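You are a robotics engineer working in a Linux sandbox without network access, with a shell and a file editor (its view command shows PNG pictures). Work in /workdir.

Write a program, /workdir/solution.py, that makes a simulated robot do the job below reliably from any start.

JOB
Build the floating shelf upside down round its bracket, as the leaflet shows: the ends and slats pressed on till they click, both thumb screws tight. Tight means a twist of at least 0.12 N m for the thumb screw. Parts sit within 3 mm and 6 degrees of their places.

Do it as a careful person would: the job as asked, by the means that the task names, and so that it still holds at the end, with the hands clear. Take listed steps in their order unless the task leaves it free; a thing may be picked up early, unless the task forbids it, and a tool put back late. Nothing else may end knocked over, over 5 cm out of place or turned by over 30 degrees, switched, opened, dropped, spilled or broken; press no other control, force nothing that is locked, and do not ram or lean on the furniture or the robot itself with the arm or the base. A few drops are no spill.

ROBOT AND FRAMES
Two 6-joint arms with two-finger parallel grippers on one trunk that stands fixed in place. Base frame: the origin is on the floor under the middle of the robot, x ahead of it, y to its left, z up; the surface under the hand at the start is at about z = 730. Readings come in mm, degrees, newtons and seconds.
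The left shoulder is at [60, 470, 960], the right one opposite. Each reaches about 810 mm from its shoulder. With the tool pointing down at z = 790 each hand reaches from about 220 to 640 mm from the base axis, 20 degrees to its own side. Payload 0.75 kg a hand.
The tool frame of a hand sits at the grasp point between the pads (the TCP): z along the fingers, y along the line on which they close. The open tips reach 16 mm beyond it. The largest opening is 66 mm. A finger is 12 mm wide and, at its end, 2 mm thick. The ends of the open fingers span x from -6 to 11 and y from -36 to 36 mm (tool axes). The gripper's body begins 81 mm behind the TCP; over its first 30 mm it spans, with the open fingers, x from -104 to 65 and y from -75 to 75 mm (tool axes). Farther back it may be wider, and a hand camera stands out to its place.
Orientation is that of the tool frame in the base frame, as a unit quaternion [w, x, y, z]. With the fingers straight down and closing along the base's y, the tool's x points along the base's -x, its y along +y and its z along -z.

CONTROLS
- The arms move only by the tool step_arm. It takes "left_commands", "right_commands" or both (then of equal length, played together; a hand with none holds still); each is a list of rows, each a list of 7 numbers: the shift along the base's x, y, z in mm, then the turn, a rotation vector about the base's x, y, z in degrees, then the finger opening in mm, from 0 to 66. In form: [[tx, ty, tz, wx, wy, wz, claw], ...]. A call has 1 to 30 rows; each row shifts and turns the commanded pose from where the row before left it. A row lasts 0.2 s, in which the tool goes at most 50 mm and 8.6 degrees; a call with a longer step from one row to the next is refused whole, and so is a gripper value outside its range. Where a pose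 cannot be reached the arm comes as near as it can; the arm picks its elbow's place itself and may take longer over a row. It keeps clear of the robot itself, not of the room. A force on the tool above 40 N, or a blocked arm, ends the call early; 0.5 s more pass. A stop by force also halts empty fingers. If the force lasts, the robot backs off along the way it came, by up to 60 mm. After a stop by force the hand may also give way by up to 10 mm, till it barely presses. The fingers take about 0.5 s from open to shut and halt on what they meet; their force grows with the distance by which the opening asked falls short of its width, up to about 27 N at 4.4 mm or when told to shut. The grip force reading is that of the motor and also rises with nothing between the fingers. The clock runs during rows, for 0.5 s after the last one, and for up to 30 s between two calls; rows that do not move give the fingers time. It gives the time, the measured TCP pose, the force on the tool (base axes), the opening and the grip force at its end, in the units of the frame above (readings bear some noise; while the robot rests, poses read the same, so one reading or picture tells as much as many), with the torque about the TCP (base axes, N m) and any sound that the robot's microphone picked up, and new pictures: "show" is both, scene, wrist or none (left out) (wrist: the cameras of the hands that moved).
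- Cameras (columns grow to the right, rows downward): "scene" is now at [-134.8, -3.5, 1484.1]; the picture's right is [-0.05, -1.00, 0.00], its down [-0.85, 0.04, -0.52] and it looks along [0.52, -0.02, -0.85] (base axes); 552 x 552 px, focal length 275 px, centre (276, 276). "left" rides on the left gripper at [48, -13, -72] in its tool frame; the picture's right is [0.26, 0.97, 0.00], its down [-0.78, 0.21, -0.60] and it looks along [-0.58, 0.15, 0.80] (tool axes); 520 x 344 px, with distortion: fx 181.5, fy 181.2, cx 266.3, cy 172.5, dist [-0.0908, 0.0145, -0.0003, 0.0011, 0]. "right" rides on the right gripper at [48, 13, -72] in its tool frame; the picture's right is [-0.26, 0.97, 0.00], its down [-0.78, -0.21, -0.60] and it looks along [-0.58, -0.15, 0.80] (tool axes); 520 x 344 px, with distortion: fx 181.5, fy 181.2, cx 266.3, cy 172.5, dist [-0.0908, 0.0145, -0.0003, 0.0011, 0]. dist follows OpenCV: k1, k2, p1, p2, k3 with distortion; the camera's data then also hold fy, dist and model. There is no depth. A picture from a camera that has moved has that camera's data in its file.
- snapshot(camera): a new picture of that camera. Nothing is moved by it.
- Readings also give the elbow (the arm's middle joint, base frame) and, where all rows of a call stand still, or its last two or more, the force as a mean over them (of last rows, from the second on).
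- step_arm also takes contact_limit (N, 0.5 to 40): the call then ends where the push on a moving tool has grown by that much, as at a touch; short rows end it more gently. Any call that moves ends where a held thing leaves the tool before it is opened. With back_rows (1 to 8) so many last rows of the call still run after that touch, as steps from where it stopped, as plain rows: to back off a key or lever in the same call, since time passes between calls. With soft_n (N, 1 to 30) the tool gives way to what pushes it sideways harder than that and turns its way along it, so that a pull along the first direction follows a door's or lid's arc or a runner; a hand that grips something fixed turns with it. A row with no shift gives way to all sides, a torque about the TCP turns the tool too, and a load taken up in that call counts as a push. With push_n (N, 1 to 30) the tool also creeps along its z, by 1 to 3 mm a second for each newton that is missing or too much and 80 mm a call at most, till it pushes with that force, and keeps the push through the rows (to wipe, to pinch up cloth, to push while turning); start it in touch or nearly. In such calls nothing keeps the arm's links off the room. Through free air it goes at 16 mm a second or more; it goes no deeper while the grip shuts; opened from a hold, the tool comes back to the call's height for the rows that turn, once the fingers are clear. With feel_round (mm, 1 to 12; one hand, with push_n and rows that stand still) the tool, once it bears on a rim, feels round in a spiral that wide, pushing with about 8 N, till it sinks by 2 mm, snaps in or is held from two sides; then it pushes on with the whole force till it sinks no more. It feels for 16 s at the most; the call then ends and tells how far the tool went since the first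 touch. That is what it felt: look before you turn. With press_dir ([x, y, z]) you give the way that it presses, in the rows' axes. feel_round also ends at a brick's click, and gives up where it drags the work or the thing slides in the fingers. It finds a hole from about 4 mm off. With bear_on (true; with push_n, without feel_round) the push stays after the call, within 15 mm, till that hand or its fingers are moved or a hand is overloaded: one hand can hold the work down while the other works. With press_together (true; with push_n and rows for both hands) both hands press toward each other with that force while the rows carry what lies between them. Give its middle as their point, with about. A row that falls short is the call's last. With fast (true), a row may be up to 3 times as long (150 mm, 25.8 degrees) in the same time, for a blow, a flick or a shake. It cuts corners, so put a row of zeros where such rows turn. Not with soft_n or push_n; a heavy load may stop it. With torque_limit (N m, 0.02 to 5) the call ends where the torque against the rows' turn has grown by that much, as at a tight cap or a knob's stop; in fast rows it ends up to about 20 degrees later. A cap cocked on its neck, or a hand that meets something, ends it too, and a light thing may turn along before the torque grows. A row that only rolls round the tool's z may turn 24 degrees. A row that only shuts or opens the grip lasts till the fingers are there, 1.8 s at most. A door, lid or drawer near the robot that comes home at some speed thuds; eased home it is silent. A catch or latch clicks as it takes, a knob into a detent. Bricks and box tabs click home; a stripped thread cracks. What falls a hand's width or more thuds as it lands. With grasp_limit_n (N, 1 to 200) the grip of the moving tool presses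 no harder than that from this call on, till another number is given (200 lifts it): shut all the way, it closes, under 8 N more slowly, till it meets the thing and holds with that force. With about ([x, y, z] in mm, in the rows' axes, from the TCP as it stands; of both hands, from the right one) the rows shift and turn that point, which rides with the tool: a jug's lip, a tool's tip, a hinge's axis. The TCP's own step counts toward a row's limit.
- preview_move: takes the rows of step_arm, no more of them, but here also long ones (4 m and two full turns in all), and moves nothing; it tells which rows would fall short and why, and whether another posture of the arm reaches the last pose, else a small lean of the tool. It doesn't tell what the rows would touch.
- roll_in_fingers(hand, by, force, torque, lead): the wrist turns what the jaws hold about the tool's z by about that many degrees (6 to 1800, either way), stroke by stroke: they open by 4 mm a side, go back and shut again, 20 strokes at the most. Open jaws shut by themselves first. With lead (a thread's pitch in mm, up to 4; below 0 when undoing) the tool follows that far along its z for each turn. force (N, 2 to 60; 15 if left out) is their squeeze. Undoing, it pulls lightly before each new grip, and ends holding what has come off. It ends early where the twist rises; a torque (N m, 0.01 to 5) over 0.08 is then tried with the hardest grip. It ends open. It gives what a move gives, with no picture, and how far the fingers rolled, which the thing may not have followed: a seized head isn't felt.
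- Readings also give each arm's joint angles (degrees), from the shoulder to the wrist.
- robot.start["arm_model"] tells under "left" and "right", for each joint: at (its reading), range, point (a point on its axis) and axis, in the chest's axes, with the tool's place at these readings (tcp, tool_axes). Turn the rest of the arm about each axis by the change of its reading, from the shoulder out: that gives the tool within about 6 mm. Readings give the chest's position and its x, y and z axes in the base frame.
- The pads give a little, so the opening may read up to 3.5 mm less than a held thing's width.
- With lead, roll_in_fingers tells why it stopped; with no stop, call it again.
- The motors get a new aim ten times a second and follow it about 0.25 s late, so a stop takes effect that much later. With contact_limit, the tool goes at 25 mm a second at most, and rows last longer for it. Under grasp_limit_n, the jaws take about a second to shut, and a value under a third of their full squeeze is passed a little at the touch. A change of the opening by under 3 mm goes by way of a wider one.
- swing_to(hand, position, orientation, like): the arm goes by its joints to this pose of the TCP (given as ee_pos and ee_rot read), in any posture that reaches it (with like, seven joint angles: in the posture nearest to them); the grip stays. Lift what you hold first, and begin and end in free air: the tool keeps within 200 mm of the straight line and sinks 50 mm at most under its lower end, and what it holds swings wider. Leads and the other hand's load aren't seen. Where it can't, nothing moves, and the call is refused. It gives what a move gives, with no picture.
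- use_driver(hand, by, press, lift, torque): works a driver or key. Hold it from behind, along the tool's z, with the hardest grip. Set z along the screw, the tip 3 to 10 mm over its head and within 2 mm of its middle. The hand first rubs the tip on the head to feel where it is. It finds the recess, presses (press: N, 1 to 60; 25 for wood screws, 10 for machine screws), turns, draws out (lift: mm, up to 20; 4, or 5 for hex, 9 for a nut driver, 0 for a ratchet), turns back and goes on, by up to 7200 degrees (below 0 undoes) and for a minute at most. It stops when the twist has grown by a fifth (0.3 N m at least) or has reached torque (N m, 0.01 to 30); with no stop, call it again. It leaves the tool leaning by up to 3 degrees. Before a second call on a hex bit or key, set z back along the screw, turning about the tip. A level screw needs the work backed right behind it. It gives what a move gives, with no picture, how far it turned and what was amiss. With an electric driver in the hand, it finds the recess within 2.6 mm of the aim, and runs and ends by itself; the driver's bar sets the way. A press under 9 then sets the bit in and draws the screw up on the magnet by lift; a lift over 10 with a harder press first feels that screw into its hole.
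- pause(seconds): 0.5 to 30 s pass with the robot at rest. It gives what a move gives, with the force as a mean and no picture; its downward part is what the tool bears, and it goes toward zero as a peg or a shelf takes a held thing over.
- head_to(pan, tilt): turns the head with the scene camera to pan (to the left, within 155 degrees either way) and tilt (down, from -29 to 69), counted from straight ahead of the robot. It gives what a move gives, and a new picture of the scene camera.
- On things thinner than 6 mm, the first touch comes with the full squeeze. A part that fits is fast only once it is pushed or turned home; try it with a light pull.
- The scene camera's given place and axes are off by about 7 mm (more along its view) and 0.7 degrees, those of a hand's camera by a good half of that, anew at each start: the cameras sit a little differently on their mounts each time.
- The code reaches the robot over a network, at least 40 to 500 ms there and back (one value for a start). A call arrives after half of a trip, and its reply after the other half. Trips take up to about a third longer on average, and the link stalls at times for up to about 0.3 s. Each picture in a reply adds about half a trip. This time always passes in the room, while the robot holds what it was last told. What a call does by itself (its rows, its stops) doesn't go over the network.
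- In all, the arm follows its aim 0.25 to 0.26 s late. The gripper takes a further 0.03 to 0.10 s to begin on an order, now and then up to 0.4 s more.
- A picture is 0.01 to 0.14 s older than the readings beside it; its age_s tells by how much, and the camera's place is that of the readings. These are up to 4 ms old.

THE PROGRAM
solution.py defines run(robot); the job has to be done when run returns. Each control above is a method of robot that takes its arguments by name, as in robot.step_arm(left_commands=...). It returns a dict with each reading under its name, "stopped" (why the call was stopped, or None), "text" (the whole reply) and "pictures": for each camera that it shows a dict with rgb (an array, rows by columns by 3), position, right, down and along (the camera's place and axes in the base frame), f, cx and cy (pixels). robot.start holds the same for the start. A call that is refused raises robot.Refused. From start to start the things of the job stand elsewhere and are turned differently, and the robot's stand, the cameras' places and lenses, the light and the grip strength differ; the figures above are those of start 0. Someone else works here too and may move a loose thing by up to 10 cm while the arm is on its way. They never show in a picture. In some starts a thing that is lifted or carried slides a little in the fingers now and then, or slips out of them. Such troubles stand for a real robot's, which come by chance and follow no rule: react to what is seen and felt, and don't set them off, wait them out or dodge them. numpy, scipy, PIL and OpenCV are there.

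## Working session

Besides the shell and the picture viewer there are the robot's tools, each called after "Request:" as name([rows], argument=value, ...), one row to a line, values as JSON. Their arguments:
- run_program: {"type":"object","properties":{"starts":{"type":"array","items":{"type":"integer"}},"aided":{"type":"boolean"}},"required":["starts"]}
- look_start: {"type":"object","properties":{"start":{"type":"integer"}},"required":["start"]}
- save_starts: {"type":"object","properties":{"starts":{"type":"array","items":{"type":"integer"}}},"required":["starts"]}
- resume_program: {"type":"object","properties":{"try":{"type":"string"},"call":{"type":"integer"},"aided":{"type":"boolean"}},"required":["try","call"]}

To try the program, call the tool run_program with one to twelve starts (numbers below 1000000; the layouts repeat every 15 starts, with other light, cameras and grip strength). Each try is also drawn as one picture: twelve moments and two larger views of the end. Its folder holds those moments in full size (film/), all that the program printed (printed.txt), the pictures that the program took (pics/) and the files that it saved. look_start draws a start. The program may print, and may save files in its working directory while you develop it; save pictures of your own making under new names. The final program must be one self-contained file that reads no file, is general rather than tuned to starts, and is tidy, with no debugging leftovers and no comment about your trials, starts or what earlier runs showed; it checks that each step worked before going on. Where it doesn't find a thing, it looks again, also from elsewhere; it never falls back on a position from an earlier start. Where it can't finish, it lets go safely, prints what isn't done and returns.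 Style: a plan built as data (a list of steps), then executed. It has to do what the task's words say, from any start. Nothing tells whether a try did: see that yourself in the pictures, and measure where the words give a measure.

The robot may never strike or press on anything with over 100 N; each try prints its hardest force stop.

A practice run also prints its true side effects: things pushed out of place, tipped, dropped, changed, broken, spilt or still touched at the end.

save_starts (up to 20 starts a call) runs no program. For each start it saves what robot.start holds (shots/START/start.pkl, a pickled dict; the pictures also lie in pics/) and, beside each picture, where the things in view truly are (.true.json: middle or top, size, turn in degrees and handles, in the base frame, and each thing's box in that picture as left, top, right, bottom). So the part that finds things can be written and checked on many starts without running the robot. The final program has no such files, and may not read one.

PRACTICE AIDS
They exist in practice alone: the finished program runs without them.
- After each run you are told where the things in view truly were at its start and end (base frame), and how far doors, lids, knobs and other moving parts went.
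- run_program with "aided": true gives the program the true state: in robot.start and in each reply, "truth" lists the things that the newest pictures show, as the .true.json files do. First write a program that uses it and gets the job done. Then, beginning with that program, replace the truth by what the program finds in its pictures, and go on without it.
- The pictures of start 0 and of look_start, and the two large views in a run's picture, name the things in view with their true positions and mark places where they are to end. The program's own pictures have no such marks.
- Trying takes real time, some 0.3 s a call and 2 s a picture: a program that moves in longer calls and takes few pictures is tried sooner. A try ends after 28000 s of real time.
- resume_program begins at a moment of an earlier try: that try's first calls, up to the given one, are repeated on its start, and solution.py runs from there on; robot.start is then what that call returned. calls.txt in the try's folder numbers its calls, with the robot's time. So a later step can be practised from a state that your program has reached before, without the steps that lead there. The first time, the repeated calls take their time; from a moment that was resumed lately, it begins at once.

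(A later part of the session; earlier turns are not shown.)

```bash
cd /workdir && cat src/a_math.py src/b_shapes.py src/c_parts.py
```

```text
"""Builds the floating shelf upside down round its bracket.

Lengths are in mm and angles in degrees. A pose is a 4 x 4 matrix. Things are found by
fitting edge models to the pictures, and the same fits correct the arms' readings.
"""
import itertools
import re

import cv2
import numpy as np
from scipy.linalg import block_diag
from scipy.spatial import ConvexHull
from scipy.spatial.transform import Rotation

# ---------------------------------------------------------------- poses

X, Y, Z = np.eye(3)


def pose(rotation=None, place=(0, 0, 0)):
    result = np.eye(4)
    result[:3, 3] = place
    if rotation is not None:
        result[:3, :3] = rotation
    return result


def shift(x=0.0, y=0.0, z=0.0):
    return pose(None, (x, y, z))


def rotation_of(vector):
    """The rotation matrix of a rotation vector."""
    x, y, z = np.radians(vector)
    angle = np.sqrt(x * x + y * y + z * z) + 1e-12
    k = np.array([[0, -z, y], [z, 0, -x], [-y, x, 0]]) / angle
    return np.eye(3) + np.sin(angle) * k + (1 - np.cos(angle)) * k @ k


def vector_of(matrix):
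    return Rotation.from_matrix(matrix[:3, :3]).as_rotvec(degrees=True)


def turn(axis, angle):
    return pose(rotation_of(axis * angle))


def inverse(a):
    return pose(a[:3, :3].T, -a[:3, :3].T @ a[:3, 3])


def carry(a, points):
    return np.asarray(points, float) @ a[:3, :3].T + a[:3, 3]


def twist(step):
    return pose(rotation_of(step[3:]), step[:3])


def gap(a, b):
    """The shift and turn, in a's own axes, that lead from pose a to pose b."""
    step = inverse(a) @ b
    return np.r_[step[:3, 3], vector_of(step)]


def moved(a, step):
    """Pose a shifted along the base's axes."""
    return pose(None, step) @ a


def norm(v):
    return np.linalg.norm(v, axis=-1)


def unit(v):
    return v / (norm(v)[..., None] + 1e-12)


def heading(a):
    return np.degrees(np.arctan2(a[1, 0], a[0, 0]))


def between(a, b, share):
    """The pose at that share of the straight way from a to b."""
    return a @ twist(gap(a, b) * share)


def squared(matrix):
    """The rotation nearest to a matrix."""
    u, _, v = np.linalg.svd(matrix)
    return u @ v


class Link:
    """A pose that a fit may change. A chain of links places a thing or a camera."""

    def __init__(self, value):
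        self.value = np.array(value, float)


def end_of(chain):
    result = np.eye(4)
    for link in chain:
        result = result @ link.value
    return result


# ---------------------------------------------------------------- shapes

EDGE_STEP = 2.0


def corners(box):
    return np.array(list(itertools.product(box[0:2], box[2:4], box[4:6])), float)


def ring(x, y, z, radius, count=16):
    angles = np.arange(count) * 2 * np.pi / count
    return np.c_[x + radius * np.cos(angles), y + radius * np.sin(angles), np.full(count, z)]


def outline(points):
    return list(zip(points, np.roll(points, -1, 0)))


def carve(boxes, cuts):
    """The edges and the filled cells of a union of boxes less some other boxes."""
    every = np.array(list(boxes) + list(cuts), float)
    ticks = [np.unique(every[:, 2 * k:2 * k + 2]) for k in range(3)]
    middles = np.stack(np.meshgrid(*[(t[1:] + t[:-1]) / 2 for t in ticks], indexing="ij"), -1)
    inside = [((middles > box[::2]) & (middles < box[1::2])).all(-1) for box in every]
    filled = np.any(inside[:len(boxes)], 0) & ~np.any(inside[len(boxes):], 0)
    edges = []
    for k in range(3):
        u, v = [axis for axis in range(3) if axis != k]
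        cells = np.pad(np.moveaxis(filled, k, 2), 1).astype(int)
        creased = (cells[1:, 1:] + cells[:-1, 1:] + cells[1:, :-1] + cells[:-1, :-1]) % 2
        changes = np.diff(creased, axis=2)
        for (i, j, first), (_, _, last) in zip(np.argwhere(changes > 0), np.argwhere(changes < 0)):
            ends = np.zeros((2, 3))
            ends[:, u], ends[:, v], ends[:, k] = ticks[u][i], ticks[v][j], ticks[k][[first, last]]
            edges.append(ends)
    solids, left = [], filled.copy()
    while left.any():
        low = np.argwhere(left)[0]
        high = low + 1
        for k in range(3):
            while high[k] < filled.shape[k]:
                wider = high + np.eye(3, dtype=int)[k]
                if not filled[tuple(map(slice, low, wider))].all():
                    break
                high = wider
        left[tuple(map(slice, low, high))] = False
        solids.append([ticks[k][i] for k in range(3) for i in (low[k], high[k])])
    return edges, solids


class Shape:
    """Edges to look for, and convex solids that hide edges and stand in the way.

    Boxes and cuts are (x0, x1, y0, y1, z0, z1), pins (x, y, radius, z0, z1), holes
    (x, y, z, radius), lines pairs of points and hulls lists of points.
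    """

    def __init__(self, boxes=(), cuts=(), pins=(), holes=(), lines=(), hulls=()):
        edges, cells = carve(boxes, cuts) if boxes else ([], [])
        edges += list(lines)
        hulls = [np.array(hull, float) for hull in hulls] + [corners(cell) for cell in cells]
        for x, y, radius, low, high in pins:
            hulls.append(np.r_[ring(x, y, low, radius), ring(x, y, high, radius)])
            edges += outline(ring(x, y, low, radius)) + outline(ring(x, y, high, radius))
        for hole in holes:
            edges += outline(ring(*hole, 12))
        self.pins, self.edges, self.hulls = pins, np.array(edges, float).reshape(-1, 2, 3), hulls
        self.points, self.steps, self.owners = self.sample(self.edges)
        self.corners = np.concatenate(hulls)
        self.low, self.high = self.corners.min(0), self.corners.max(0)
        faces = [np.unique(ConvexHull(hull).equations.round(6), axis=0) for hull in hulls]
        most = max(map(len, faces))
        self.planes = np.array([np.resize(face, (most, 4)) for face in faces], np.float32)

    @staticmethod
    def sample(edges):
        spans = edges[:, 1] - edges[:, 0]
        counts = np.maximum(1, np.round(norm(spans) / EDGE_STEP)).astype(int)
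        which = np.repeat(np.arange(len(edges)), counts)
        place = np.arange(counts.sum()) - np.repeat(np.cumsum(counts) - counts, counts) + 0.5
        steps = (spans / counts[:, None])[which]
        return edges[which, 0] + steps * place[:, None], steps, which

    def marks(self, eye):
        """Points on the edges and on the pins' outlines as seen from eye, their steps and their edges."""
        if not self.pins:
            return self.points, self.steps, self.owners
        sides = []
        for x, y, radius, low, high in self.pins:
            away = eye[:2] - (x, y)
            spread = np.arccos(min(1.0, radius / (norm(away) + 1e-9)))
            for angle in np.arctan2(away[1], away[0]) + np.array([spread, -spread]):
                u, v = x + radius * np.cos(angle), y + radius * np.sin(angle)
                sides.append([(u, v, low), (u, v, high)])
        points, steps, owners = self.sample(np.array(sides))
        return np.r_[self.points, points], np.r_[self.steps, steps], np.r_[self.owners, owners + len(self.edges)]

    def hides(self, eye, points, grow=-0.1):
        """Whether the shape lies between the eye and each of the points."""
        rays = points - eye + 1e-9
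        first, second = (self.low - 2 - eye) / rays, (self.high + 2 - eye) / rays
        result = (np.minimum(first, second).max(1).clip(0) < np.maximum(first, second).min(1).clip(None, 1))
        if result.any():
            normals = self.planes[..., :3]
            start = normals @ eye.astype(np.float32) + self.planes[..., 3] - grow
            rate = np.tensordot(rays[result].astype(np.float32), normals, (1, 2))
            crossing = -start / np.where(rate == 0, 1e-9, rate)
            enter = np.where(rate < 0, crossing, 0).max(2).clip(0)
            leave = np.where(rate >= 0, crossing, 1).min(2).clip(None, 1)
            result[result] = (enter < leave).any(1)
        return result

    def clearance(self, points):
        """A lower bound of each point's distance from the shape, below zero inside it."""
        result = np.maximum(self.low - points, points - self.high).max(1)
        near = result < 25
        if near.any():
            heights = np.tensordot(points[near].astype(np.float32), self.planes[..., :3], (1, 2))
            result[near] = (heights + self.planes[..., 3]).max(2).min(1)
        return result


# ---------------------------------------------------------------- the parts
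# Each part's origin is the middle of its foot, with x along its length and z up. The panel,
# the bracket and the board have y along their length and x away from the robot.

TABLE_Z, BOARD_Z = 730.0, 739.0
GROOVES, DOWELS, ARMS = (-60, 0, 60), (-163, 163), (-110, 110)

FITTINGS = [(128, 160, 265, 385, 0, 24), (-82, -72, -130, 130, 0, 8.5), (-115, -105, -388, -198, 0, 12),
            (105, 115, -388, -198, 0, 12)]
BOARD = Shape([(-175, 175, -400, 400, -9, 0), *FITTINGS], holes=[(144, 295, 24, 3.5), (144, 355, 24, 3.5)])
PANEL = Shape([(-60, 60, -170, 170, 0, 10), (52, 60, -170, 170, 10, 48)],
              [(-52.4, 44.4, y - 6.35, y + 6.35, 5, 11) for y in GROOVES],
              pins=[(x, y, 3, 10, 16) for x in (-39, 31) for y in DOWELS])
RIB = Shape([(-48, 48, -6, 6, 0, 37)], [(-6.5, 6.5, -7, 7, 21, 38)])
SPAR = Shape([(-150, 150, -6, 6, 0, 32)], [(x - 6.6, x + 6.6, -7, 7, -1, 17.7) for x in GROOVES]
             + [(x - 8.4, x + 8.4, -7, 7, 8.2, 25) for x in ARMS])
END = Shape([(-55.6, 55.6, -7, 7, 0, 32)], pins=[(x, 0, 3, 32, 36.5) for x in (-28, 28)])
BRACKET = Shape([(-50, -46, -152, 152, 0, 31)] + [(-46, 50, y - 7.5, y + 7.5, 8.5, 23.5) for y in ARMS],
                holes=[(-23.5, y, 23.5, 4.2) for y in ARMS])
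SLAT = Shape([(-170, 170, -27.5, 27.5, 0, 6)], holes=[(x, 0, 6, 3.3) for x in DOWELS])
DRILLED = Shape([(-170, 170, -27.5, 27.5, 0, 6)],
                holes=[(x, 0, 6, 3.3) for x in DOWELS] + [(x, 0, 6, r) for x in ARMS for r in (3, 6.5)])
SCREW = Shape(pins=[(0, 0, 2.5, 0, 20), (0, 0, 11.2, 20, 31)])

# A finger's own axes are the tool's x, the tool's z, and outward from its pad.
FINGER = Shape(
    lines=[((-1.25, 16.35, 0), (-23.57, -45.66, 6.22)), ((-1.25, 16.0, 0.07), (8.3, 16.38, 0)),
           ((8.38, 16.64, 1.87), (17.84, -29.73, 22.06))],
    hulls=[[(-1.2, 16, 0.1), (8.2, 16, 0.1), (-1.2, 16, 1.8), (8.2, 16, 1.8), (-26, -53, 7), (-26, -53, 16),
            (15, -38, 5.5), (20, -42, 26), (-12, -57, 27), (15, -57, 7)],
           np.r_[ring(21, -50, 7, 7.5, 8), ring(21, -50, 26, 7.5, 8)], corners((-16, 19.5, -82, -56, 7, 27))])


def finger_pose(side, opening):
    return pose(np.array([[1, 0, 0], [0, 0, side], [0, 1, 0]]), (0, side * opening / 2, 0))
```

```bash
cd /workdir && cat src/d_vision.py src/e_kinematics.py
```

```text
# ---------------------------------------------------------------- fitting edge models to pictures

MARK_SPACING = 4.0
EDGE_WORTH = 24.0


class Body:
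    """A shape at the end of a chain of links."""

    def __init__(self, shape, chain, grow=-0.1):
        self.shape, self.chain, self.grow = shape, tuple(chain), grow

    @property
    def pose(self):
        return end_of(self.chain)


class View:
    """A picture, the chain of links that places its camera, and the bodies that it may show."""

    def __init__(self, picture, chain, bodies):
        self.rgb, self.chain, self.bodies = picture["rgb"], tuple(chain), list(bodies)
        self.focal = np.array([picture["f"], picture.get("fy", picture["f"])])
        self.centre = np.array([picture["cx"], picture["cy"]]) - 0.5
        self.dist = np.array(picture.get("dist", np.zeros(5)), float)
        self.size = np.array(self.rgb.shape[1::-1])
        self._slopes = None

    @property
    def pose(self):
        return end_of(self.chain)

    @property
    def slopes(self):
        """Colour gradients along x and y, and the brightness against which they count."""
        if self._slopes is None:
            image = cv2.GaussianBlur(self.rgb.astype(np.float32), (0, 0), 0.6)
            scale = 1 / (cv2.GaussianBlur(image.mean(2), (0, 0), 3) + 40)
            self._slopes = (cv2.Scharr(image, -1, 1, 0) / 32, cv2.Scharr(image, -1, 0, 1) / 32, scale)
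        return self._slopes

    def project(self, local):
        """The pixels of points given in the camera's frame."""
        depth = np.maximum(local[..., 2], 1.0)
        x, y = local[..., 0] / depth, local[..., 1] / depth
        k1, k2, p1, p2, k3 = self.dist
        r2 = np.minimum(x * x + y * y, 6)
        gain = 1 + r2 * (k1 + r2 * (k2 + r2 * k3))
        return np.stack([x * gain + 2 * p1 * x * y + p2 * (r2 + 2 * x * x),
                         y * gain + p1 * (r2 + 2 * y * y) + 2 * p2 * x * y], -1) * self.focal + self.centre

    def pixels(self, points):
        return self.project(carry(inverse(self.pose), points))

    def rays(self, pixels):
        """The directions, in the base frame, in which these pixels look."""
        matrix = np.array([[self.focal[0], 0, self.centre[0]], [0, self.focal[1], self.centre[1]], [0, 0, 1]])
        flat = cv2.undistortPoints(np.array(pixels, float).reshape(-1, 1, 2), matrix, self.dist)[:, 0]
        return unit(np.c_[flat, np.ones(len(flat))]) @ self.pose[:3, :3].T

    def sees(self, points, own=None, border=3):
        """Whether each point is in the picture with no body in front of it."""
        camera = self.pose
        local = carry(inverse(camera), points)
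        pixels = self.project(local)
        seen = (local[:, 2] > 12) & (pixels > border).all(1) & (pixels < self.size - 1 - border).all(1)
        for body in self.bodies:
            if seen.any():
                back = inverse(body.pose)
                grow = -0.1 if body is own else body.grow
                seen[seen] = ~body.shape.hides(carry(back, camera[:3, 3]), carry(back, points[seen]), grow)
        return seen

    def profiles(self, pixels, normals, reach):
        """How strongly an edge runs across each normal, at each pixel's distance along it."""
        along_x, along_y, scale = self.slopes
        offsets = np.arange(-reach, reach + 1, dtype=np.float32)
        line = (pixels[:, None] + normals[:, None] * offsets[:, None]).astype(np.float32)
        tangent = (normals[:, None, ::-1] * (-1, 1)).astype(np.float32)
        grids = [line + tangent * side for side in (-1.5, 0, 1.5)]
        gx = sum(cv2.remap(along_x, grid, None, cv2.INTER_LINEAR) for grid in grids) / 3
        gy = sum(cv2.remap(along_y, grid, None, cv2.INTER_LINEAR) for grid in grids) / 3
        nx, ny = normals[:, None, :1], normals[:, None, 1:]
        across, along = norm(gx * nx + gy * ny), norm(gy * nx - gx * ny)
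        return np.maximum(across - 0.7 * along, 0), cv2.remap(scale, line, None, cv2.INTER_LINEAR)


class Marks:
    """The points on a body's edges that a view should show, and the edges found near them."""

    def __init__(self, view, body, reach, spacing=MARK_SPACING):
        self.view, self.body = view, body
        place, camera = body.pose, view.pose
        points, steps, owners = body.shape.marks(carry(inverse(place), camera[:3, 3]))
        relative = inverse(camera) @ place
        ends = [view.project(carry(relative, points + steps * side)) for side in (-0.5, 0.5)]
        run = ends[1] - ends[0]
        keep = np.diff(np.floor(np.cumsum(np.minimum(norm(run), spacing)) / spacing + 1e-6), prepend=0) > 0
        keep[keep] = view.sees(carry(place, points[keep]), body)
        self.points, self.count, self.reach = points[keep], int(keep.sum()), reach
        if not self.count:
            return
        # The marks of one edge err together, so a long edge counts for little more than a short one.
        self.weights = 1 / (1 + np.bincount(owners[keep])[owners[keep]] * spacing / EDGE_WORTH)
        self.pixels = view.project(carry(relative, self.points))
        self.normals = unit(run[keep][:, ::-1] * (-1, 1))
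        power, scale = view.profiles(self.pixels, self.normals, reach + 1)
        before, middle, after = power[:, :-2], power[:, 1:-1], power[:, 2:]
        peak = (middle > before) & (middle >= after)
        self.offsets = np.arange(-reach, reach + 1) + peak * (after - before) / (
            2 * np.maximum(2 * middle - before - after, 1e-6))
        contrast = (middle * scale[:, 1:-1]) ** 2
        self.strength = peak * contrast / (contrast + 0.045 ** 2)

    def linearise(self, columns):
        """Each mark's shift along its normal so far, and its rate for each free link."""
        camera = self.view.pose
        world = carry(self.body.pose, self.points)
        local = carry(inverse(camera), world)
        here = self.view.project(local)
        slope = np.stack([((self.view.project(local + 0.01 * axis) - here) * self.normals).sum(1)
                          for axis in (X, Y, Z)], 1) * 100 @ camera[:3, :3].T
        rates = np.zeros((self.count, 6 * len(columns)))
        for chain, sign in ((self.body.chain, 1), (self.view.chain, -1)):
            frame = np.eye(4)
            for link in chain:
                frame = frame @ link.value
                if link in columns:
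                    pull = slope @ frame[:3, :3]
                    lever = np.radians(np.cross(carry(inverse(frame), world), pull))
                    rates[:, 6 * columns[link]:6 * columns[link] + 6] += sign * np.c_[pull, lever]
        return ((here - self.pixels) * self.normals).sum(1), rates

    def match(self, position, blur):
        """The miss to the likeliest edge for each mark, and the trust in it."""
        misses = self.offsets - position[:, None]
        weights = self.strength * np.exp(-0.5 * (misses / blur) ** 2)
        rows, best = np.arange(self.count), weights.argmax(1)
        return misses[rows, best], weights[rows, best] / (weights.sum(1) + 0.3)


def gather(views, bodies, reach, spacing=MARK_SPACING):
    found = [Marks(view, body, reach, spacing) for view in views for body in view.bodies
             if bodies is None or body in bodies]
    return [marks for marks in found if marks.count]


def agreement(views, body):
    """The share of a body's visible edge marks that lie on edges, and their number."""
    found = gather(views, [body], 2)
    hits = sum((marks.strength * np.exp(-0.5 * (marks.offsets / 1.2) ** 4)).max(1) @ marks.weights for marks in found)
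    return hits / (sum(marks.weights.sum() for marks in found) + 1e-9), sum(marks.count for marks in found)


def as_matrix(spread):
    """A spread is six standard deviations, or a matrix whose columns are the likely steps."""
    spread = np.array(spread, float)
    return spread if spread.ndim == 2 else np.diag(spread)[:, spread > 0]


def seen_from(frame, spread):
    """A spread that is given in the axes of a frame, in those of the frame's parent."""
    axes = frame[:3, :3]
    lever = np.radians(np.cross(frame[:3, 3], axes.T).T)
    return np.block([[axes, lever], [np.zeros((3, 3)), axes]]) @ as_matrix(spread)


class Fit:
    """Moves the links of spreads (link: its spread) to where the bodies' edges fit the views."""

    def __init__(self, views, bodies, spreads):
        self.views, self.bodies = views, bodies
        self.columns = {link: k for k, link in enumerate(spreads)}
        self.priors = {link: link.value for link in spreads}
        self.scale = block_diag(*map(as_matrix, spreads.values()))
        self.guess = np.zeros(self.scale.shape[1])
        self.covariance = np.eye(len(self.guess))

    def adopt(self, guess):
        self.guess = guess
        for link, step in zip(self.columns, (self.scale @ guess).reshape(-1, 6)):
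            link.value = self.priors[link] @ twist(step)

    def undo(self):
        self.adopt(np.zeros(len(self.guess)))

    def doubt(self, link):
        """The covariance that is left for a link."""
        scale = self.scale[6 * self.columns[link]:][:6]
        return scale @ self.covariance @ scale.T

    def seek(self, links=None, bodies=None, rounds=7, tries=1200):
        """A random search that narrows down from round to round, for some links by some bodies."""
        bodies = bodies or self.bodies
        found = gather(self.views, bodies, 1, 6)
        if not found:
            return self
        chosen = np.repeat([link in (links or self.columns) for link in self.columns], 6)
        chosen = np.eye(len(self.guess))[:, self.scale[chosen].any(0)]
        rates = np.concatenate([marks.linearise(self.columns)[1] for marks in found]) @ self.scale @ chosen
        reach = int(np.clip(3 * np.percentile(norm(rates), 80), 4, 45))
        peaks = np.zeros((len(rates), 4 * reach + 5), np.float32)
        row = 0
        for marks in gather(self.views, bodies, reach, 6):
            cells = np.round(2 * (marks.offsets + reach + 1)).astype(int)
            np.add.at(peaks, (row + np.arange(marks.count)[:, None], cells), marks.strength)
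            row += marks.count
        keep = np.unique(np.linspace(0, len(rates) - 1, 500).astype(int))
        rates, peaks = rates[keep].astype(np.float32), peaks[keep]
        weights = np.concatenate([marks.weights for marks in found]).astype(np.float32)
        total, weights = weights.sum(), weights[keep] / weights[keep].sum()
        starts, free = np.arange(len(peaks)) * peaks.shape[1], chosen.shape[1]
        random = np.random.default_rng(0)
        guesses = np.r_[np.zeros((1, free)), random.normal(size=(3 * tries, free)) * 1.2]
        for blur in np.geomspace(max(reach / 9, 1.2), 0.9, rounds):
            kernel = cv2.getGaussianKernel(2 * int(6 * blur) + 1, 2 * blur).astype(np.float32)
            field = cv2.filter2D(peaks, -1, kernel.T / kernel.max(), borderType=cv2.BORDER_CONSTANT)
            field = field / (1 + 0.5 * field)
            field -= 0.6 * cv2.blur(field, (int(16 * blur) | 1, 1))
            cells = (2 * (guesses.astype(np.float32) @ rates.T + reach + 1) + 0.5).astype(int)
            scores = field.ravel()[cells.clip(0, peaks.shape[1] - 1) + starts] @ weights
            elite = guesses[np.argsort(((guesses + self.guess @ chosen) ** 2).sum(1) / (3 * total) - scores)[:tries // 20]]
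            spread = np.linalg.inv(rates.T * weights @ rates / (0.6 * blur) ** 2 + 4 * np.eye(free))
            steps = random.normal(size=(tries, free)) @ np.linalg.cholesky(spread).T
            guesses = np.r_[elite, elite[(random.random(tries) ** 2 * len(elite)).astype(int)] + steps]
        self.adopt(self.guess + chosen @ elite[0])
        return self

    def refine(self, blurs=(1.3, 0.8)):
        """Least squares on the edges nearest the marks."""
        for blur in blurs:
            found = gather(self.views, self.bodies, int(2.5 * blur + 1.5))
            for _ in range(3):
                normal, pull = np.eye(len(self.guess)), -self.guess
                for marks in found:
                    position, rates = marks.linearise(self.columns)
                    rates = rates @ self.scale
                    miss, trust = marks.match(position, blur)
                    trust = 2 * trust * marks.weights / max(blur, 0.8) ** 2
                    normal += rates.T @ (rates * trust[:, None])
                    pull += rates.T @ (miss * trust)
                self.adopt(self.guess + np.linalg.solve(normal, pull))
        self.covariance = np.linalg.inv(normal)
        return self
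# ---------------------------------------------------------------- the arms' geometry

SIDES = {"left": 1, "right": -1}
UPPER_ARM, FOREARM, HAND = np.array([59.7, 0, 300.0]), 300.0, 199.7
EASY_LOW, EASY_HIGH = np.array([-120, -60, 33, -150, 14, -165]), np.array([120, 66, 160, 150, 119, 165])
DOWN = pose(np.diag([-1.0, 1, -1]))


def shoulder(hand):
    return np.array([60.0, 470.0 * SIDES[hand], 960.0])


def skeleton(hand, joints):
    """A point on each joint's axis, those axes, and the tool's pose."""
    axes, frames, frame = [], [], np.eye(3)
    for axis, angle in zip((Z, Y, Y, Z, Y, Z), joints):
        frame = frame @ rotation_of(axis * angle)
        axes.append(frame @ axis)
        frames.append(frame)
    base = shoulder(hand)
    elbow = base + frames[1] @ UPPER_ARM
    wrist = elbow + frames[2][:, 2] * FOREARM
    return np.array([base, base, elbow, wrist, wrist, wrist]), np.array(axes), pose(frame, wrist + frame[:, 2] * HAND)


def forward(hand, joints):
    return skeleton(hand, joints)[2]


def solve(hand, tool, near=None):
    """The joint angles for a tool pose or a stack of them, NaN where it is out of reach.

    With near, they are in the posture that is nearest to those angles.
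    """
    wrist = tool[..., :3, 3] - tool[..., :3, 2] * HAND - shoulder(hand)
    span, upper = norm(wrist), norm(UPPER_ARM)
    span = np.where((span > 50) & (span < upper + FOREARM), span, np.nan)
    waist = np.arctan2(wrist[..., 1], wrist[..., 0])
    slope = np.arctan2(norm(wrist[..., :2]), wrist[..., 2])
    first = slope - np.arccos((upper ** 2 + span ** 2 - FOREARM ** 2) / (2 * upper * span))
    second = slope + np.arccos((FOREARM ** 2 + span ** 2 - upper ** 2) / (2 * FOREARM * span))
    first = first - np.arctan2(UPPER_ARM[0], UPPER_ARM[2])
    across = np.stack([-np.sin(waist), np.cos(waist), 0 * waist], -1)
    along = np.stack([np.sin(second) * np.cos(waist), np.sin(second) * np.sin(waist), np.cos(second)], -1)
    rest = np.stack([np.cross(across, along), across, along], -2) @ tool[..., :3, :3]
    joints = np.degrees(np.stack([waist, first, second - first, np.arctan2(rest[..., 1, 2], rest[..., 0, 2]),
                                  np.arccos(rest[..., 2, 2].clip(-1, 1)),
                                  np.arctan2(rest[..., 2, 1], -rest[..., 2, 0])], -1))
    if near is None:
        return joints
    both = np.array([joints, joints * (1, 1, 1, 1, -1, 1) + (0, 0, 0, 180, 0, 180)])
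    both = near + (both - near + 180) % 360 - 180
    return both[norm(both - near).argmin()]


def jacobian(hand, joints):
    """The tool's shift and turn, along the base's axes, for one degree of each joint."""
    points, axes, tool = skeleton(hand, joints)
    return np.r_[np.radians(np.cross(axes, tool[:3, 3] - points)).T, axes.T]
```

```bash
cd /workdir && cat src/f_arm.py src/g_scene.py
```

```text
# ---------------------------------------------------------------- moving an arm

FULL_OPENING = 66.0
ROWS_PER_CALL = 30
PLAY = np.array([0.09, 1.1, 0.3, 0.12, 0.1, 0.06])
STIFFNESS = np.array([3000, 3900, 6000, 2700, 2700, 2000])
# How wrong the readings may be: six joint angles, the shoulder's place and tilt, and a
# passing error at the tool that is forgotten as the arm moves on.
ERROR_SPREAD = np.array([1.0, 0.2, 0.4, 2.2, 1.6, 2.2, 12, 12, 4, 0.2, 0.25, 0.4, 0.4, 0.5, 0.1, 0.1, 0.1])
PASSING = slice(11, 17)


class Trouble(Exception):
    """A step did not work as planned."""


def tool_reading(reply, hand):
    w, x, y, z = reply[hand + "_ee_rot"]
    return pose(Rotation.from_quat([x, y, z, w]).as_matrix(), reply[hand + "_ee_pos"])


def camera_reading(picture):
    return pose(squared(np.stack([picture["right"], picture["down"], picture["along"]], 1)), picture["position"])


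class Arm:
    """One arm. Poses that go in and out are true ones: the readings' errors are allowed for."""

    def __init__(self, robot, hand):
        self.robot, self.hand, self.other = robot, hand, None
        self.errors, self.doubt = np.zeros(len(ERROR_SPREAD)), np.diag(ERROR_SPREAD ** 2)
        self.mount = Link(inverse(tool_reading(robot.start, hand)) @ camera_reading(robot.start["pictures"][hand]))
        self.joints, self.held, self.clicks = None, None, 0
        self.read(robot.start)
        self.aim, self.wound, self.opening = self.joints, np.zeros(6), FULL_OPENING

    def true_pose(self, joints, errors=None):
        errors = self.errors if errors is None else errors
        return self.footing(errors) @ forward(self.hand, joints + errors[:6]) @ twist(errors[PASSING])

    def footing(self, errors):
        return shift(*shoulder(self.hand)) @ twist(np.r_[errors[6:11], 0]) @ shift(*-shoulder(self.hand))

    def joints_for(self, target, near=None):
        plain = inverse(self.footing(self.errors)) @ target @ inverse(twist(self.errors[PASSING]))
        return solve(self.hand, plain, near) - self.errors[:6]

    @property
    def pose(self):
        return self.link.value

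    def read(self, reply):
        sign = -SIDES[self.hand]
        rough = np.delete(reply[self.hand + "_joint angles"], 2) * (sign, 1, 1, sign, 1, sign)
        joints = solve(self.hand, tool_reading(reply, self.hand), rough)
        joints = rough if np.isnan(joints).any() else joints
        if self.joints is not None:
            keep = np.ones(len(ERROR_SPREAD))
            keep[PASSING] = np.exp(-norm(joints - self.joints) / 40)
            self.errors = self.errors * keep
            self.doubt = self.doubt * np.outer(keep, keep) + np.diag(ERROR_SPREAD ** 2 * (1 - keep ** 2))
        self.joints, self.link = joints, Link(self.true_pose(joints))
        self.width, self.squeeze = reply[self.hand + "_gripper_width"], reply[self.hand + "_grip_force"]

    def call(self, control, **options):
        self.reply = getattr(self.robot, control)(**options)
        self.read(self.reply)
        self.other.read(self.reply)
        self.clicks += len(re.findall(r"snap|click", "".join(re.findall(r"heard:.*", self.reply["text"]))))
        return self.reply

    def error_rates(self):
        here = self.true_pose(self.joints)
        return np.array([gap(here, self.true_pose(self.joints, self.errors + step * 0.01)) * 100
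                         for step in np.eye(len(self.errors))]).T

    def spread(self):
        """How far the tool may be from where it is thought to be."""
        rates = self.error_rates()
        return np.linalg.cholesky(rates @ self.doubt @ rates.T + np.diag([0.1, 0.1, 0.1, 0.04, 0.04, 0.04]) ** 2)

    def learn(self, doubt):
        """Takes in where a picture has put the tool's link, and the covariance left by that picture."""
        rates, spread = self.error_rates(), self.spread()
        before = spread @ spread.T
        gain = self.doubt @ rates.T @ np.linalg.inv(before)
        self.errors = self.errors + gain @ gap(self.true_pose(self.joints), self.pose)
        self.doubt = self.doubt - gain @ (before - doubt) @ gain.T

    def send(self, aims, rest=0, **options):
        """Commands these joint angles, one row each, then some rows of rest."""
        rows, last = [], forward(self.hand, self.aim)
        for self.aim in aims:
            here = forward(self.hand, self.aim)
            step = np.r_[here[:3, 3] - last[:3, 3], vector_of(here @ inverse(last))]
            count = int(max(norm(step[:3]) / 49, norm(step[3:]) / 8.5)) + 1
            step = np.r_[(step[:3] / count).round(1), (step[3:] / count).round(2)]
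            rows += [[*map(float, step), self.opening]] * count
            last = pose(rotation_of(step[3:] * count) @ last[:3, :3], last[:3, 3] + step[:3] * count)
        rows += [[0.0] * 6 + [float(self.opening)]] * rest
        for first in range(0, len(rows), ROWS_PER_CALL):
            if self.call("step_arm", **{self.hand + "_commands": rows[first:first + ROWS_PER_CALL]}, **options)["stopped"]:
                self.aim, self.wound = self.joints, np.zeros(6)
                raise Trouble(f"the {self.hand} arm was stopped: {self.reply['stopped']}")

    def follow(self, path, rest=0, push=None, **options):
        """Goes through these joint angles, leading each joint by the play that its friction takes up.

        With push, a force and a torque about the tool, the joints' springs are wound up to give it.
        """
        if np.isnan(path).any():
            raise Trouble(f"the {self.hand} arm does not reach")
        aims, lean = [], ((self.aim - self.wound - self.joints) / PLAY).clip(-1, 1)
        self.wound = np.zeros(6)
        if push is not None:
            self.wound = jacobian(self.hand, path[-1]).T @ (push * np.repeat([np.degrees(1), 1], 3)) / STIFFNESS
        start = since = self.joints
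        for last, joints in zip([self.joints, *path], path):
            since = np.where((joints - last) * lean < 0, last, since)
            lean = (lean + (joints - last) / 0.15).clip(-1, 1)
            lean[1] = 1 if self.wound[1] > 0 else lean[1]
            aims.append(joints + lean * PLAY + self.wound)
        self.send(aims, rest, **options)
        if push is None:
            slid, lead = (abs(lean) == 1) & ((self.joints - since) * lean > 0.12), self.aim - self.joints
            trust = min(0.3 + abs(self.joints - start).max() / 10, 1)
            self.aim = self.aim + trust * (np.where(slid, lean * PLAY, lead.clip(-PLAY, PLAY)) - lead)

    def through(self, tools, **options):
        """Goes through some poses, one row for each."""
        path = [self.joints]
        for tool in tools:
            path.append(self.joints_for(tool, path[-1]))
        self.follow(path[1:], **options)

    def glide(self, target, stride=8.0, **options):
        """Goes straight to a pose, by about a stride's length in each row."""
        step = gap(self.pose, target)
        count = int(max(norm(step[:3]) / stride, norm(step[3:]) / (stride / 2))) + 1
        self.through([between(self.pose, target, (k + 1) / count) for k in range(count)], **options)

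    def miss(self, target, lever=50.0):
        """How far points that lie a lever's length from the tool are from where they should be."""
        step = gap(self.pose, target)
        return np.hypot(norm(step[:3]), lever * np.radians(norm(step[3:])))

    def go(self, target, within=2.5, stride=8.0, lever=50.0, tries=4):
        """Goes straight to a pose and corrects till it is near enough. Tells whether it got there."""
        for _ in range(tries):
            if self.miss(target, lever) < within:
                break
            self.glide(target, stride, rest=int(self.miss(target) > 12))
        return self.miss(target, lever) < within

    def grip(self, opening, **options):
        self.opening = float(np.clip(opening, 0, FULL_OPENING))
        self.send([], rest=2, **options)
# ---------------------------------------------------------------- what is known about the bench

MOUNT_SPREAD = (2, 2, 7, 0.4, 0.4, 0.4)
PINCH = shift(3.5, 0, 10)


class Part:
    """A part that lies loose (on nothing), is held (on an arm) or sits on the panel."""

    grow = -0.1

    def __init__(self, name, shape, place):
        self.name, self.shape, self.link, self.on, self.grasp = name, shape, Link(place), None, None

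    @property
    def chain(self):
        return (self.link,) if self.on is None else (self.on.link, self.link)

    @property
    def pose(self):
        return end_of(self.chain)

    @property
    def middle(self):
        return carry(self.pose, (self.shape.low + self.shape.high) / 2)

    def put(self, place, on=None):
        self.on = on
        self.link.value = place if on is None else inverse(on.link.value) @ place

    def level_spread(self, side, angle, height=0.0, tilt=0.0):
        """A spread in the plane of the bench."""
        return seen_from(inverse(self.pose) @ shift(*self.middle), (side, side, height, tilt, tilt, angle))

    def held_spread(self, size):
        """A spread between the fingers, where a part slides and swings more than it twists."""
        spread = np.array([size, 0.2, size, 0.4 + self.grasp.droop * size, 1.5 * size, 0.4])
        return seen_from(inverse(self.link.value) @ PINCH, spread)

    def square_to_pads(self, share=1.0):
        """Takes a held part to lie flat and in the middle between the pads."""
        now, meant = inverse(self.link.value) @ PINCH, self.grasp.pose @ PINCH
        closing = meant[:3, 1]
        swing = np.degrees(np.cross(now[:3, 1], closing)) * (0 if self.grasp.droop else share)
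        place = now[:3, 3] + closing * (closing @ (meant - now)[:3, 3]) * share
        self.link.value = PINCH @ inverse(pose(rotation_of(swing) @ now[:3, :3], place))


class Bench:
    """The arms, the board and the parts."""

    def __init__(self, robot):
        self.robot, self.board, self.panel, self.parts = robot, None, None, []
        self.left, self.right = self.arms = [Arm(robot, hand) for hand in SIDES]
        self.left.other, self.right.other = self.right, self.left

    @property
    def bodies(self):
        return [self.board, *self.parts]

    def view(self, arm):
        picture = self.robot.snapshot(camera=arm.hand)["pictures"][arm.hand]
        fingers = [Body(FINGER, [arm.link, Link(finger_pose(side, arm.width))], 1.0) for side in (-1, 1)]
        view = View(picture, [arm.link, arm.mount], self.bodies + fingers)
        view.fingers = fingers
        return view

    def calibrate_camera(self, arm):
        """Finds where the camera sits on the hand, from the edges of the fingers."""
        views = []
        for opening in (10, 30, FULL_OPENING):
            arm.grip(opening)
            views.append(self.view(arm))
            views[-1].bodies = views[-1].fingers
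        Fit(views, None, {arm.mount: MOUNT_SPREAD}).seek().refine((2.0, 1.3, 0.8))

    def look(self, arm, sought=None):
        """Corrects the arm and the parts by a new picture. Sought parts (part: spread) may be far off."""
        view, sought = self.view(arm), sought or {}
        spreads = {arm.link: arm.spread()}
        for part in self.parts:
            if part in sought:
                spreads[part.link] = sought[part]
            elif part.on is None:
                spreads[part.link] = part.level_spread(0.5, 0.4)
        if arm.held:
            self.check_hold(view, arm.held)
        fit = Fit([view], [body for body in self.bodies if body is not arm.held], spreads)
        if norm(spreads[arm.link][3:]).max() > 0.4:
            fit.seek([arm.link], [body for body in fit.bodies if body not in sought])
        for part in sought:
            fit.seek([part.link], [body for body in self.parts if part.link in body.chain])
        arm.learn(fit.refine().doubt(arm.link))
        return view

    @staticmethod
    def check_hold(view, part):
        """Follows a part in the fingers, and takes it to have slid only if that fits clearly better."""
        part.square_to_pads(0.5)
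        before = part.link.value
        Fit([view], [part], {part.link: part.held_spread(0.25)}).refine()
        kept, score = part.link.value, agreement([view], part)[0]
        part.link.value = before
        Fit([view], [part], {part.link: part.held_spread(2.5)}).seek()
        Fit([view], [part], {part.link: part.held_spread(0.4)}).refine()
        if agreement([view], part)[0] < score + 0.05:
            part.link.value = kept

    def check_panel(self, arm):
        """Looks at the panel, and takes it to have been pushed far only if that fits clearly better."""
        panel, view = self.panel, self.look(arm, {self.panel: self.panel.level_spread(1.5, 1)})
        kept, score = panel.link.value, agreement([view], panel)[0]
        Fit([view], [panel], {panel.link: panel.level_spread(9, 3)}).seek().refine()
        if agreement([view], panel)[0] < score + 0.06:
            panel.link.value = kept
        else:
            self.look(arm, {panel: panel.level_spread(1.5, 1)})
```

```bash
cd /workdir && cat src/h_planning.py src/j_handling.py
```

```text
# ---------------------------------------------------------------- grasps, reach and room

LEAFLET_X = 262.0


def finger_points():
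    """Points on a finger's skin, in the finger's own axes."""
    points = []
    for back in (0, 2, 4, 7, 10, 14, 19, 25, 32, 40, 49, 59):
        for share in np.linspace(0, 1, 4 + back // 10):
            x = -1.5 - 0.36 * back + share * (10 + 0.56 * back)
            outer = 2 + (0.22 + 0.22 * share) * back
            points += [(x, 16.3 - back, out) for out in np.linspace(0.08 * back, outer, 2 + back // 14)]
    return np.array(points)


def box_points(box, spacing):
    ticks = [np.linspace(low, high, int((high - low) / spacing) + 2) for low, high in zip(box[::2], box[1::2])]
    points = np.array(list(itertools.product(*ticks)))
    return points[(np.isclose(points, box[::2]) | np.isclose(points, box[1::2])).any(1)]


FINGER_POINTS = finger_points()
HAND_BOXES = [(-104, 65, -75, 75, -125, -81), (30, 68, -34, 34, -81, -62)]
HAND_POINTS = np.concatenate([box_points(box, 18) for box in HAND_BOXES])


def hand_points(opening):
    return np.concatenate([carry(finger_pose(side, opening), FINGER_POINTS) for side in (-1, 1)] + [HAND_POINTS])


class Grasp:
    """A pose of the tool in a part's axes, the width that it holds, and how unwelcome it is."""

    def __init__(self, place, width, cost, droop):
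        self.pose, self.width, self.cost, self.droop = place, width, cost, droop


def grasps(closing, width, spots, approach, angles, droop=0.0):
    """Grasps at some spots (x, y, z, cost), coming from a fan of directions round the closing axis."""
    result = []
    for (*spot, cost), angle, side in itertools.product(spots, angles, (1, -1)):
        along = rotation_of(closing * angle) @ approach
        axes = np.stack([np.cross(closing * side, along), closing * side, along], 1)
        result.append(Grasp(pose(axes, spot) @ inverse(PINCH), width, cost + (angle / 30) ** 2, droop))
    return result


FAN = (0, -10, 10, -18, 18, -25, 25, -30, 30, -35, 35)
GRASPS = {
    RIB: grasps(Y, 12, [(x, 0, z, z > 25) for x in (-19, 19) for z in (22, 28)], -Z, FAN),
    END: grasps(Y, 14, [(x, 0, z, z > 20) for x in (-22, 22) for z in (18, 24)], -Z, FAN),
    SPAR: grasps(Y, 12, [(x, 0, z, abs(x) / 30 + (z > 20)) for x in (-85, -30, 30, 85) for z in (18, 24)], -Z, FAN),
    BRACKET: grasps(X, 4, [(-48, y, 17, abs(y) / 15) for y in (-20, 20)], -Z, FAN, droop=0.6),
    SLAT: grasps(Y, 55, [(x, 0, 8.5, abs(x) / 20) for x in (-30, 0, 30)], -Z, FAN[:5], droop=0.3),
    SCREW: sum((grasps(closing, 22.4, [(0, 0, 27, 0)], -Z, FAN) for closing in ring(0, 0, 0, 1, 12)[:6]), []),
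    PANEL: grasps(X, 8, [(56, y, 36, abs(y) / 100) for y in range(-150, 151, 50)], -Z, FAN)
    + grasps(Y, 47.3, [(x, y, z, 2) for x in (-36, 0) for y in (-30, 30) for z in (12.5, 13.8)], -Z, FAN),
}
GRASPS[DRILLED] = GRASPS[SLAT]


def strain(arm, tool):
    """How near a pose, or each of a stack, is to the limits of an arm: infinite beyond them."""
    joints = arm.joints_for(tool)
    cost = (np.maximum(75 - joints[..., 2], 0) / 22) ** 2 + (np.maximum(40 - joints[..., 4], 0) / 15) ** 2
    return np.where(((joints > EASY_LOW) & (joints < EASY_HIGH)).all(-1), cost, np.inf)


def room(bench, points, *apart):
    """How far some points stay from the table, the leaflet and the things on the bench."""
    result = min(points[:, 2].min() - TABLE_Z, bench.board.pose[0, 3] + LEAFLET_X - points[:, 0].max())
    points = points[points[:, 2] < TABLE_Z + 130]
    for body in bench.bodies if len(points) else ():
        if body not in apart and not isinstance(getattr(body, "on", None), Arm):
            result = min(result, body.shape.clearance(carry(inverse(body.pose), points)).min())
    return result


def opening_for(bench, tool, width, *apart):
    """The opening that leaves the most room on both sides of the fingers, and that room."""
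    openings = np.unique(np.minimum(width + np.array([5, 8, 11, 15]), FULL_OPENING))
    rooms = [min(room(bench, carry(tool, hand_points(o)), *apart), (o - width) / 2) for o in openings]
    best = np.argmax(np.round(rooms) + (openings - width) / 100)
    return openings[best], rooms[best]


class Stop:
    """A pose at which a part is to be taken or left, and what it costs to hold it there."""

    def __init__(self, bench, part, place, weight=0.5, lift=0.0):
        self.bench, self.part, self.place, self.lift, self.rooms = bench, part, place, lift, {}
        self.tools = place @ np.array([grasp.pose for grasp in GRASPS[part.shape]])
        self.costs = np.array([weight * strain(arm, self.tools) for arm in bench.arms])
        self.costs[:, self.tools[:, 2, 2] > -0.75] = np.inf

    def tightness(self, index):
        if index not in self.rooms:
            apart = [] if self.part is self.bench.panel else [self.part]
            width = GRASPS[self.part.shape][index].width
            free = opening_for(self.bench, moved(self.tools[index], Z * self.lift), width, *apart)[1]
            self.rooms[index] = np.inf if free < 0.3 else 2 / free
        return self.rooms[index]


def choose_grasp(*stops, limit=np.inf):
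    """The cost, arm and grasp of the best way to hold a part at each of some stops."""
    bench, choices = stops[0].bench, GRASPS[stops[0].part.shape]
    costs = sum(stop.costs for stop in stops) + [grasp.cost for grasp in choices]
    best = (limit, None, None)
    for side, index in zip(*np.unravel_index(np.argsort(costs, None), costs.shape)):
        cost = costs[side, index]
        if cost >= best[0]:
            break
        for stop in stops:
            cost += stop.tightness(index) if cost < best[0] else 0
        if cost < best[0]:
            best = (cost, bench.arms[side], choices[index])
    return best


def free_spots(bench, part, keep_out):
    """Upright poses on the board that leave room round a part, each with a cost for being tight."""
    outline_points = box_points((*np.c_[part.shape.low, part.shape.high][:2].ravel(), 4, 4.1), 14)
    obstacles = [body for body in bench.parts if body is not part] + keep_out
    obstacles.append(Body(Shape(FITTINGS), bench.board.chain))
    grid = np.array(list(itertools.product(range(-160, 161, 16), range(-384, 385, 16), [0])), float)
    spots = []
    for angle in range(0, 360, 360 if part.shape is SCREW else 15):
        local = grid[:, None] + carry(turn(Z, angle), outline_points)
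        inside = (abs(local[..., :2]) < (172, 397)).all((1, 2))
        points = carry(bench.board.pose, local[inside])
        free = np.min([body.shape.clearance(carry(inverse(body.pose), points.reshape(-1, 3))).reshape(points.shape[:2])
                       for body in obstacles], (0, 2), initial=60) if inside.any() else []
        spots += [(25 / gap_left, bench.board.pose @ shift(*place) @ turn(Z, angle))
                  for place, gap_left in zip(grid[inside], free) if gap_left > 8]
    return spots


def travel(bench, arm, target, within=4.0):
    """Takes an arm through free air to a pose, in the lowest arc that clears everything."""
    goal = arm.joints_for(target)
    if np.isnan(goal).any():
        raise Trouble(f"the {arm.hand} arm does not reach")
    points = hand_points(max(arm.width, arm.opening))[::3]
    if arm.held:
        points = np.r_[points, carry(arm.held.link.value, arm.held.shape.points[::4])]
    least = min(room(bench, carry(arm.pose, points)) - 2, room(bench, carry(target, points)) - 2, 18)
    shares = np.linspace(0, 1, 61)[:, None]
    for rise in (0, 3, 6, 10, 15, 22):
        along = ((shares - 0.12) / 0.76).clip(0, 1) if rise else shares
        arc = np.minimum(np.minimum(shares, 1 - shares) / 0.12, 1)
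        path = arm.joints + (goal - arm.joints) * along - arc * (0, rise, 0, 0, -rise, 0)
        tools = [arm.true_pose(joints) for joints in path]
        if room(bench, np.concatenate([carry(tool, points) for tool in tools[2:-2:2]])) > least:
            break
    steps = np.array([gap(a, b) for a, b in zip(tools, tools[1:])])
    way = np.r_[0, np.cumsum(np.maximum(norm(steps[:, :3]) / (30 if arm.held else 42), norm(steps[:, 3:]) / 8))]
    count = int(way[-1] + 2)
    ticks = np.interp(np.arange(1, count + 1), [0, 1, count - 1, count], [0, 0.5, count - 1.5, count - 1])
    rows = np.array([np.interp(ticks * way[-1] / (count - 1), way, column) for column in path.T]).T
    arm.follow(list(rows), rest=1)
    arm.go(target, within)


def park(bench, arm):
    place = shift(270, 500 * SIDES[arm.hand], 960) @ DOWN
    if arm.miss(place) > 60:
        travel(bench, arm, place, 30)
# ---------------------------------------------------------------- taking, carrying and leaving parts


def outward(arm, place):
    """The level direction from an arm's shoulder to a pose. Joints have the least play that way."""
    return unit((place[:3, 3] - shoulder(arm.hand)) * (1, 1, 0))


def load(arm, force, point):
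    """The force and torque at the tool that make a force at some point."""
    return np.r_[force, np.cross(point - arm.pose[:3, 3], force)]


def tool_for(arm, place):
    return place @ inverse(arm.held.link.value)


def pick(bench, arm, part, grasp):
    """Shuts the fingers on a part, after two looks on the way down."""
    park(bench, arm.other)
    apart = [] if part is bench.panel else [part]
    arm.opening = FULL_OPENING
    away = Z - 0.2 * outward(arm, part.pose)
    travel(bench, arm, moved(part.pose @ grasp.pose, 65 * away), 12)
    bench.look(arm, {part: part.level_spread(3, 3)})
    arm.opening = opening_for(bench, part.pose @ grasp.pose, grasp.width, *apart)[0]
    arm.glide(moved(part.pose @ grasp.pose, 30 * Z + 2 * away), rest=1)
    bench.look(arm)
    target = part.pose @ grasp.pose
    for height in (18, 6, 0):
        arm.glide(moved(target, height * Z), 5)
    arm.go(target, 1.8, 4, tries=2)
    arm.grip(0)
    if abs(arm.width + 1.2 - grasp.width) > 2.5:
        let_go(bench, arm)
        raise Trouble(f"the fingers missed the {part.name}")
    part.put(part.pose, arm)
    arm.held, part.grasp = part, grasp
    part.square_to_pads()


def let_go(bench, arm, on=None):
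    """Opens the fingers and draws them off."""
    part, arm.held = arm.held, None
    if part:
        part.put(part.pose, on)
    arm.grip(opening_for(bench, arm.pose, arm.width + 1.2, part)[0])
    arm.glide(moved(arm.pose, 45 * Z), 6)


def lift(bench, arm):
    arm.glide(moved(arm.pose, 60 * Z), 8, rest=1)
    bench.look(arm)


def put_down(bench, arm, place):
    """Sets the held part down lightly, and looks where it has come to stand."""
    part, away = arm.held, Z - 0.15 * outward(arm, place)
    travel(bench, arm, tool_for(arm, moved(place, 50 * away)), 12)
    for height in (25, 10, 3):
        bench.look(arm)
        arm.glide(tool_for(arm, moved(place, height * away)), 5)
    for _ in range(3):
        height = part.pose[2, 3] - place[2, 3]
        arm.through([tool_for(arm, moved(place, height * Z))] * 2, push=load(arm, -2 * Z, part.pose[:3, 3]))
        if part.pose[2, 3] - place[2, 3] > height - 0.8:
            break
    rest = shift(*part.pose[:2, 3], place[2, 3]) @ turn(Z, heading(part.pose))
    let_go(bench, arm)
    part.put(rest)
    arm.grip(FULL_OPENING)
    bench.look(arm, {part: part.level_spread(1.5, 1.5)})


def drag(bench, target):
    """Slides the panel over the board to a pose."""
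    panel = bench.panel
    for _ in range(4):
        miss = gap(target, panel.pose)
        if norm(miss[:2]) < 5 and abs(miss[5]) < 2.5:
            return
        _, arm, grasp = choose_grasp(Stop(bench, panel, panel.pose), Stop(bench, panel, target, lift=80))
        if arm is None:
            break
        pick(bench, arm, panel, grasp)
        start, goal = panel.pose, target @ inverse(panel.link.value)
        arm.glide(moved(goal, Z * (arm.pose - goal)[2, 3]), 5, rest=2)
        rest = shift(*panel.pose[:2, 3], start[2, 3]) @ turn(Z, heading(panel.pose))
        let_go(bench, arm)
        panel.put(rest)
        arm.grip(FULL_OPENING)
        bench.look(arm, {panel: panel.level_spread(4, 2)})
    raise Trouble("the panel could not be brought within reach")


def best_spot(bench, part, keep_out, onward=()):
    """The cheapest way (cost, arm, grasp, pose) to a free spot from which one of some stops is reached."""
    here, options = Stop(bench, part, part.pose), []
    spots = free_spots(bench, part, keep_out)
    extra = np.array([grasp.cost for grasp in GRASPS[part.shape]])
    for k in np.random.default_rng(0).permutation(len(spots))[:1500]:
        cost, place = spots[k]
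        stop = Stop(bench, part, place)
        cost += norm(place[:3, 3] - part.pose[:3, 3]) / 300
        legs = (here.costs + stop.costs + extra).min(), min(((stop.costs + goal.costs + extra).min()
                                                             for goal in onward), default=0)
        options.append((cost + sum(legs), cost, stop))
    best = (np.inf, None, None, None)
    for least, cost, stop in sorted(options, key=lambda option: option[0])[:60]:
        if least >= best[0] - 0.5:
            break
        first, arm, grasp = choose_grasp(here, stop, limit=best[0] - cost)
        cost += first + min((choose_grasp(stop, goal, limit=best[0] - cost)[0] for goal in onward), default=0)
        if cost < best[0]:
            best = (cost, arm, grasp, stop.place)
    return best
```

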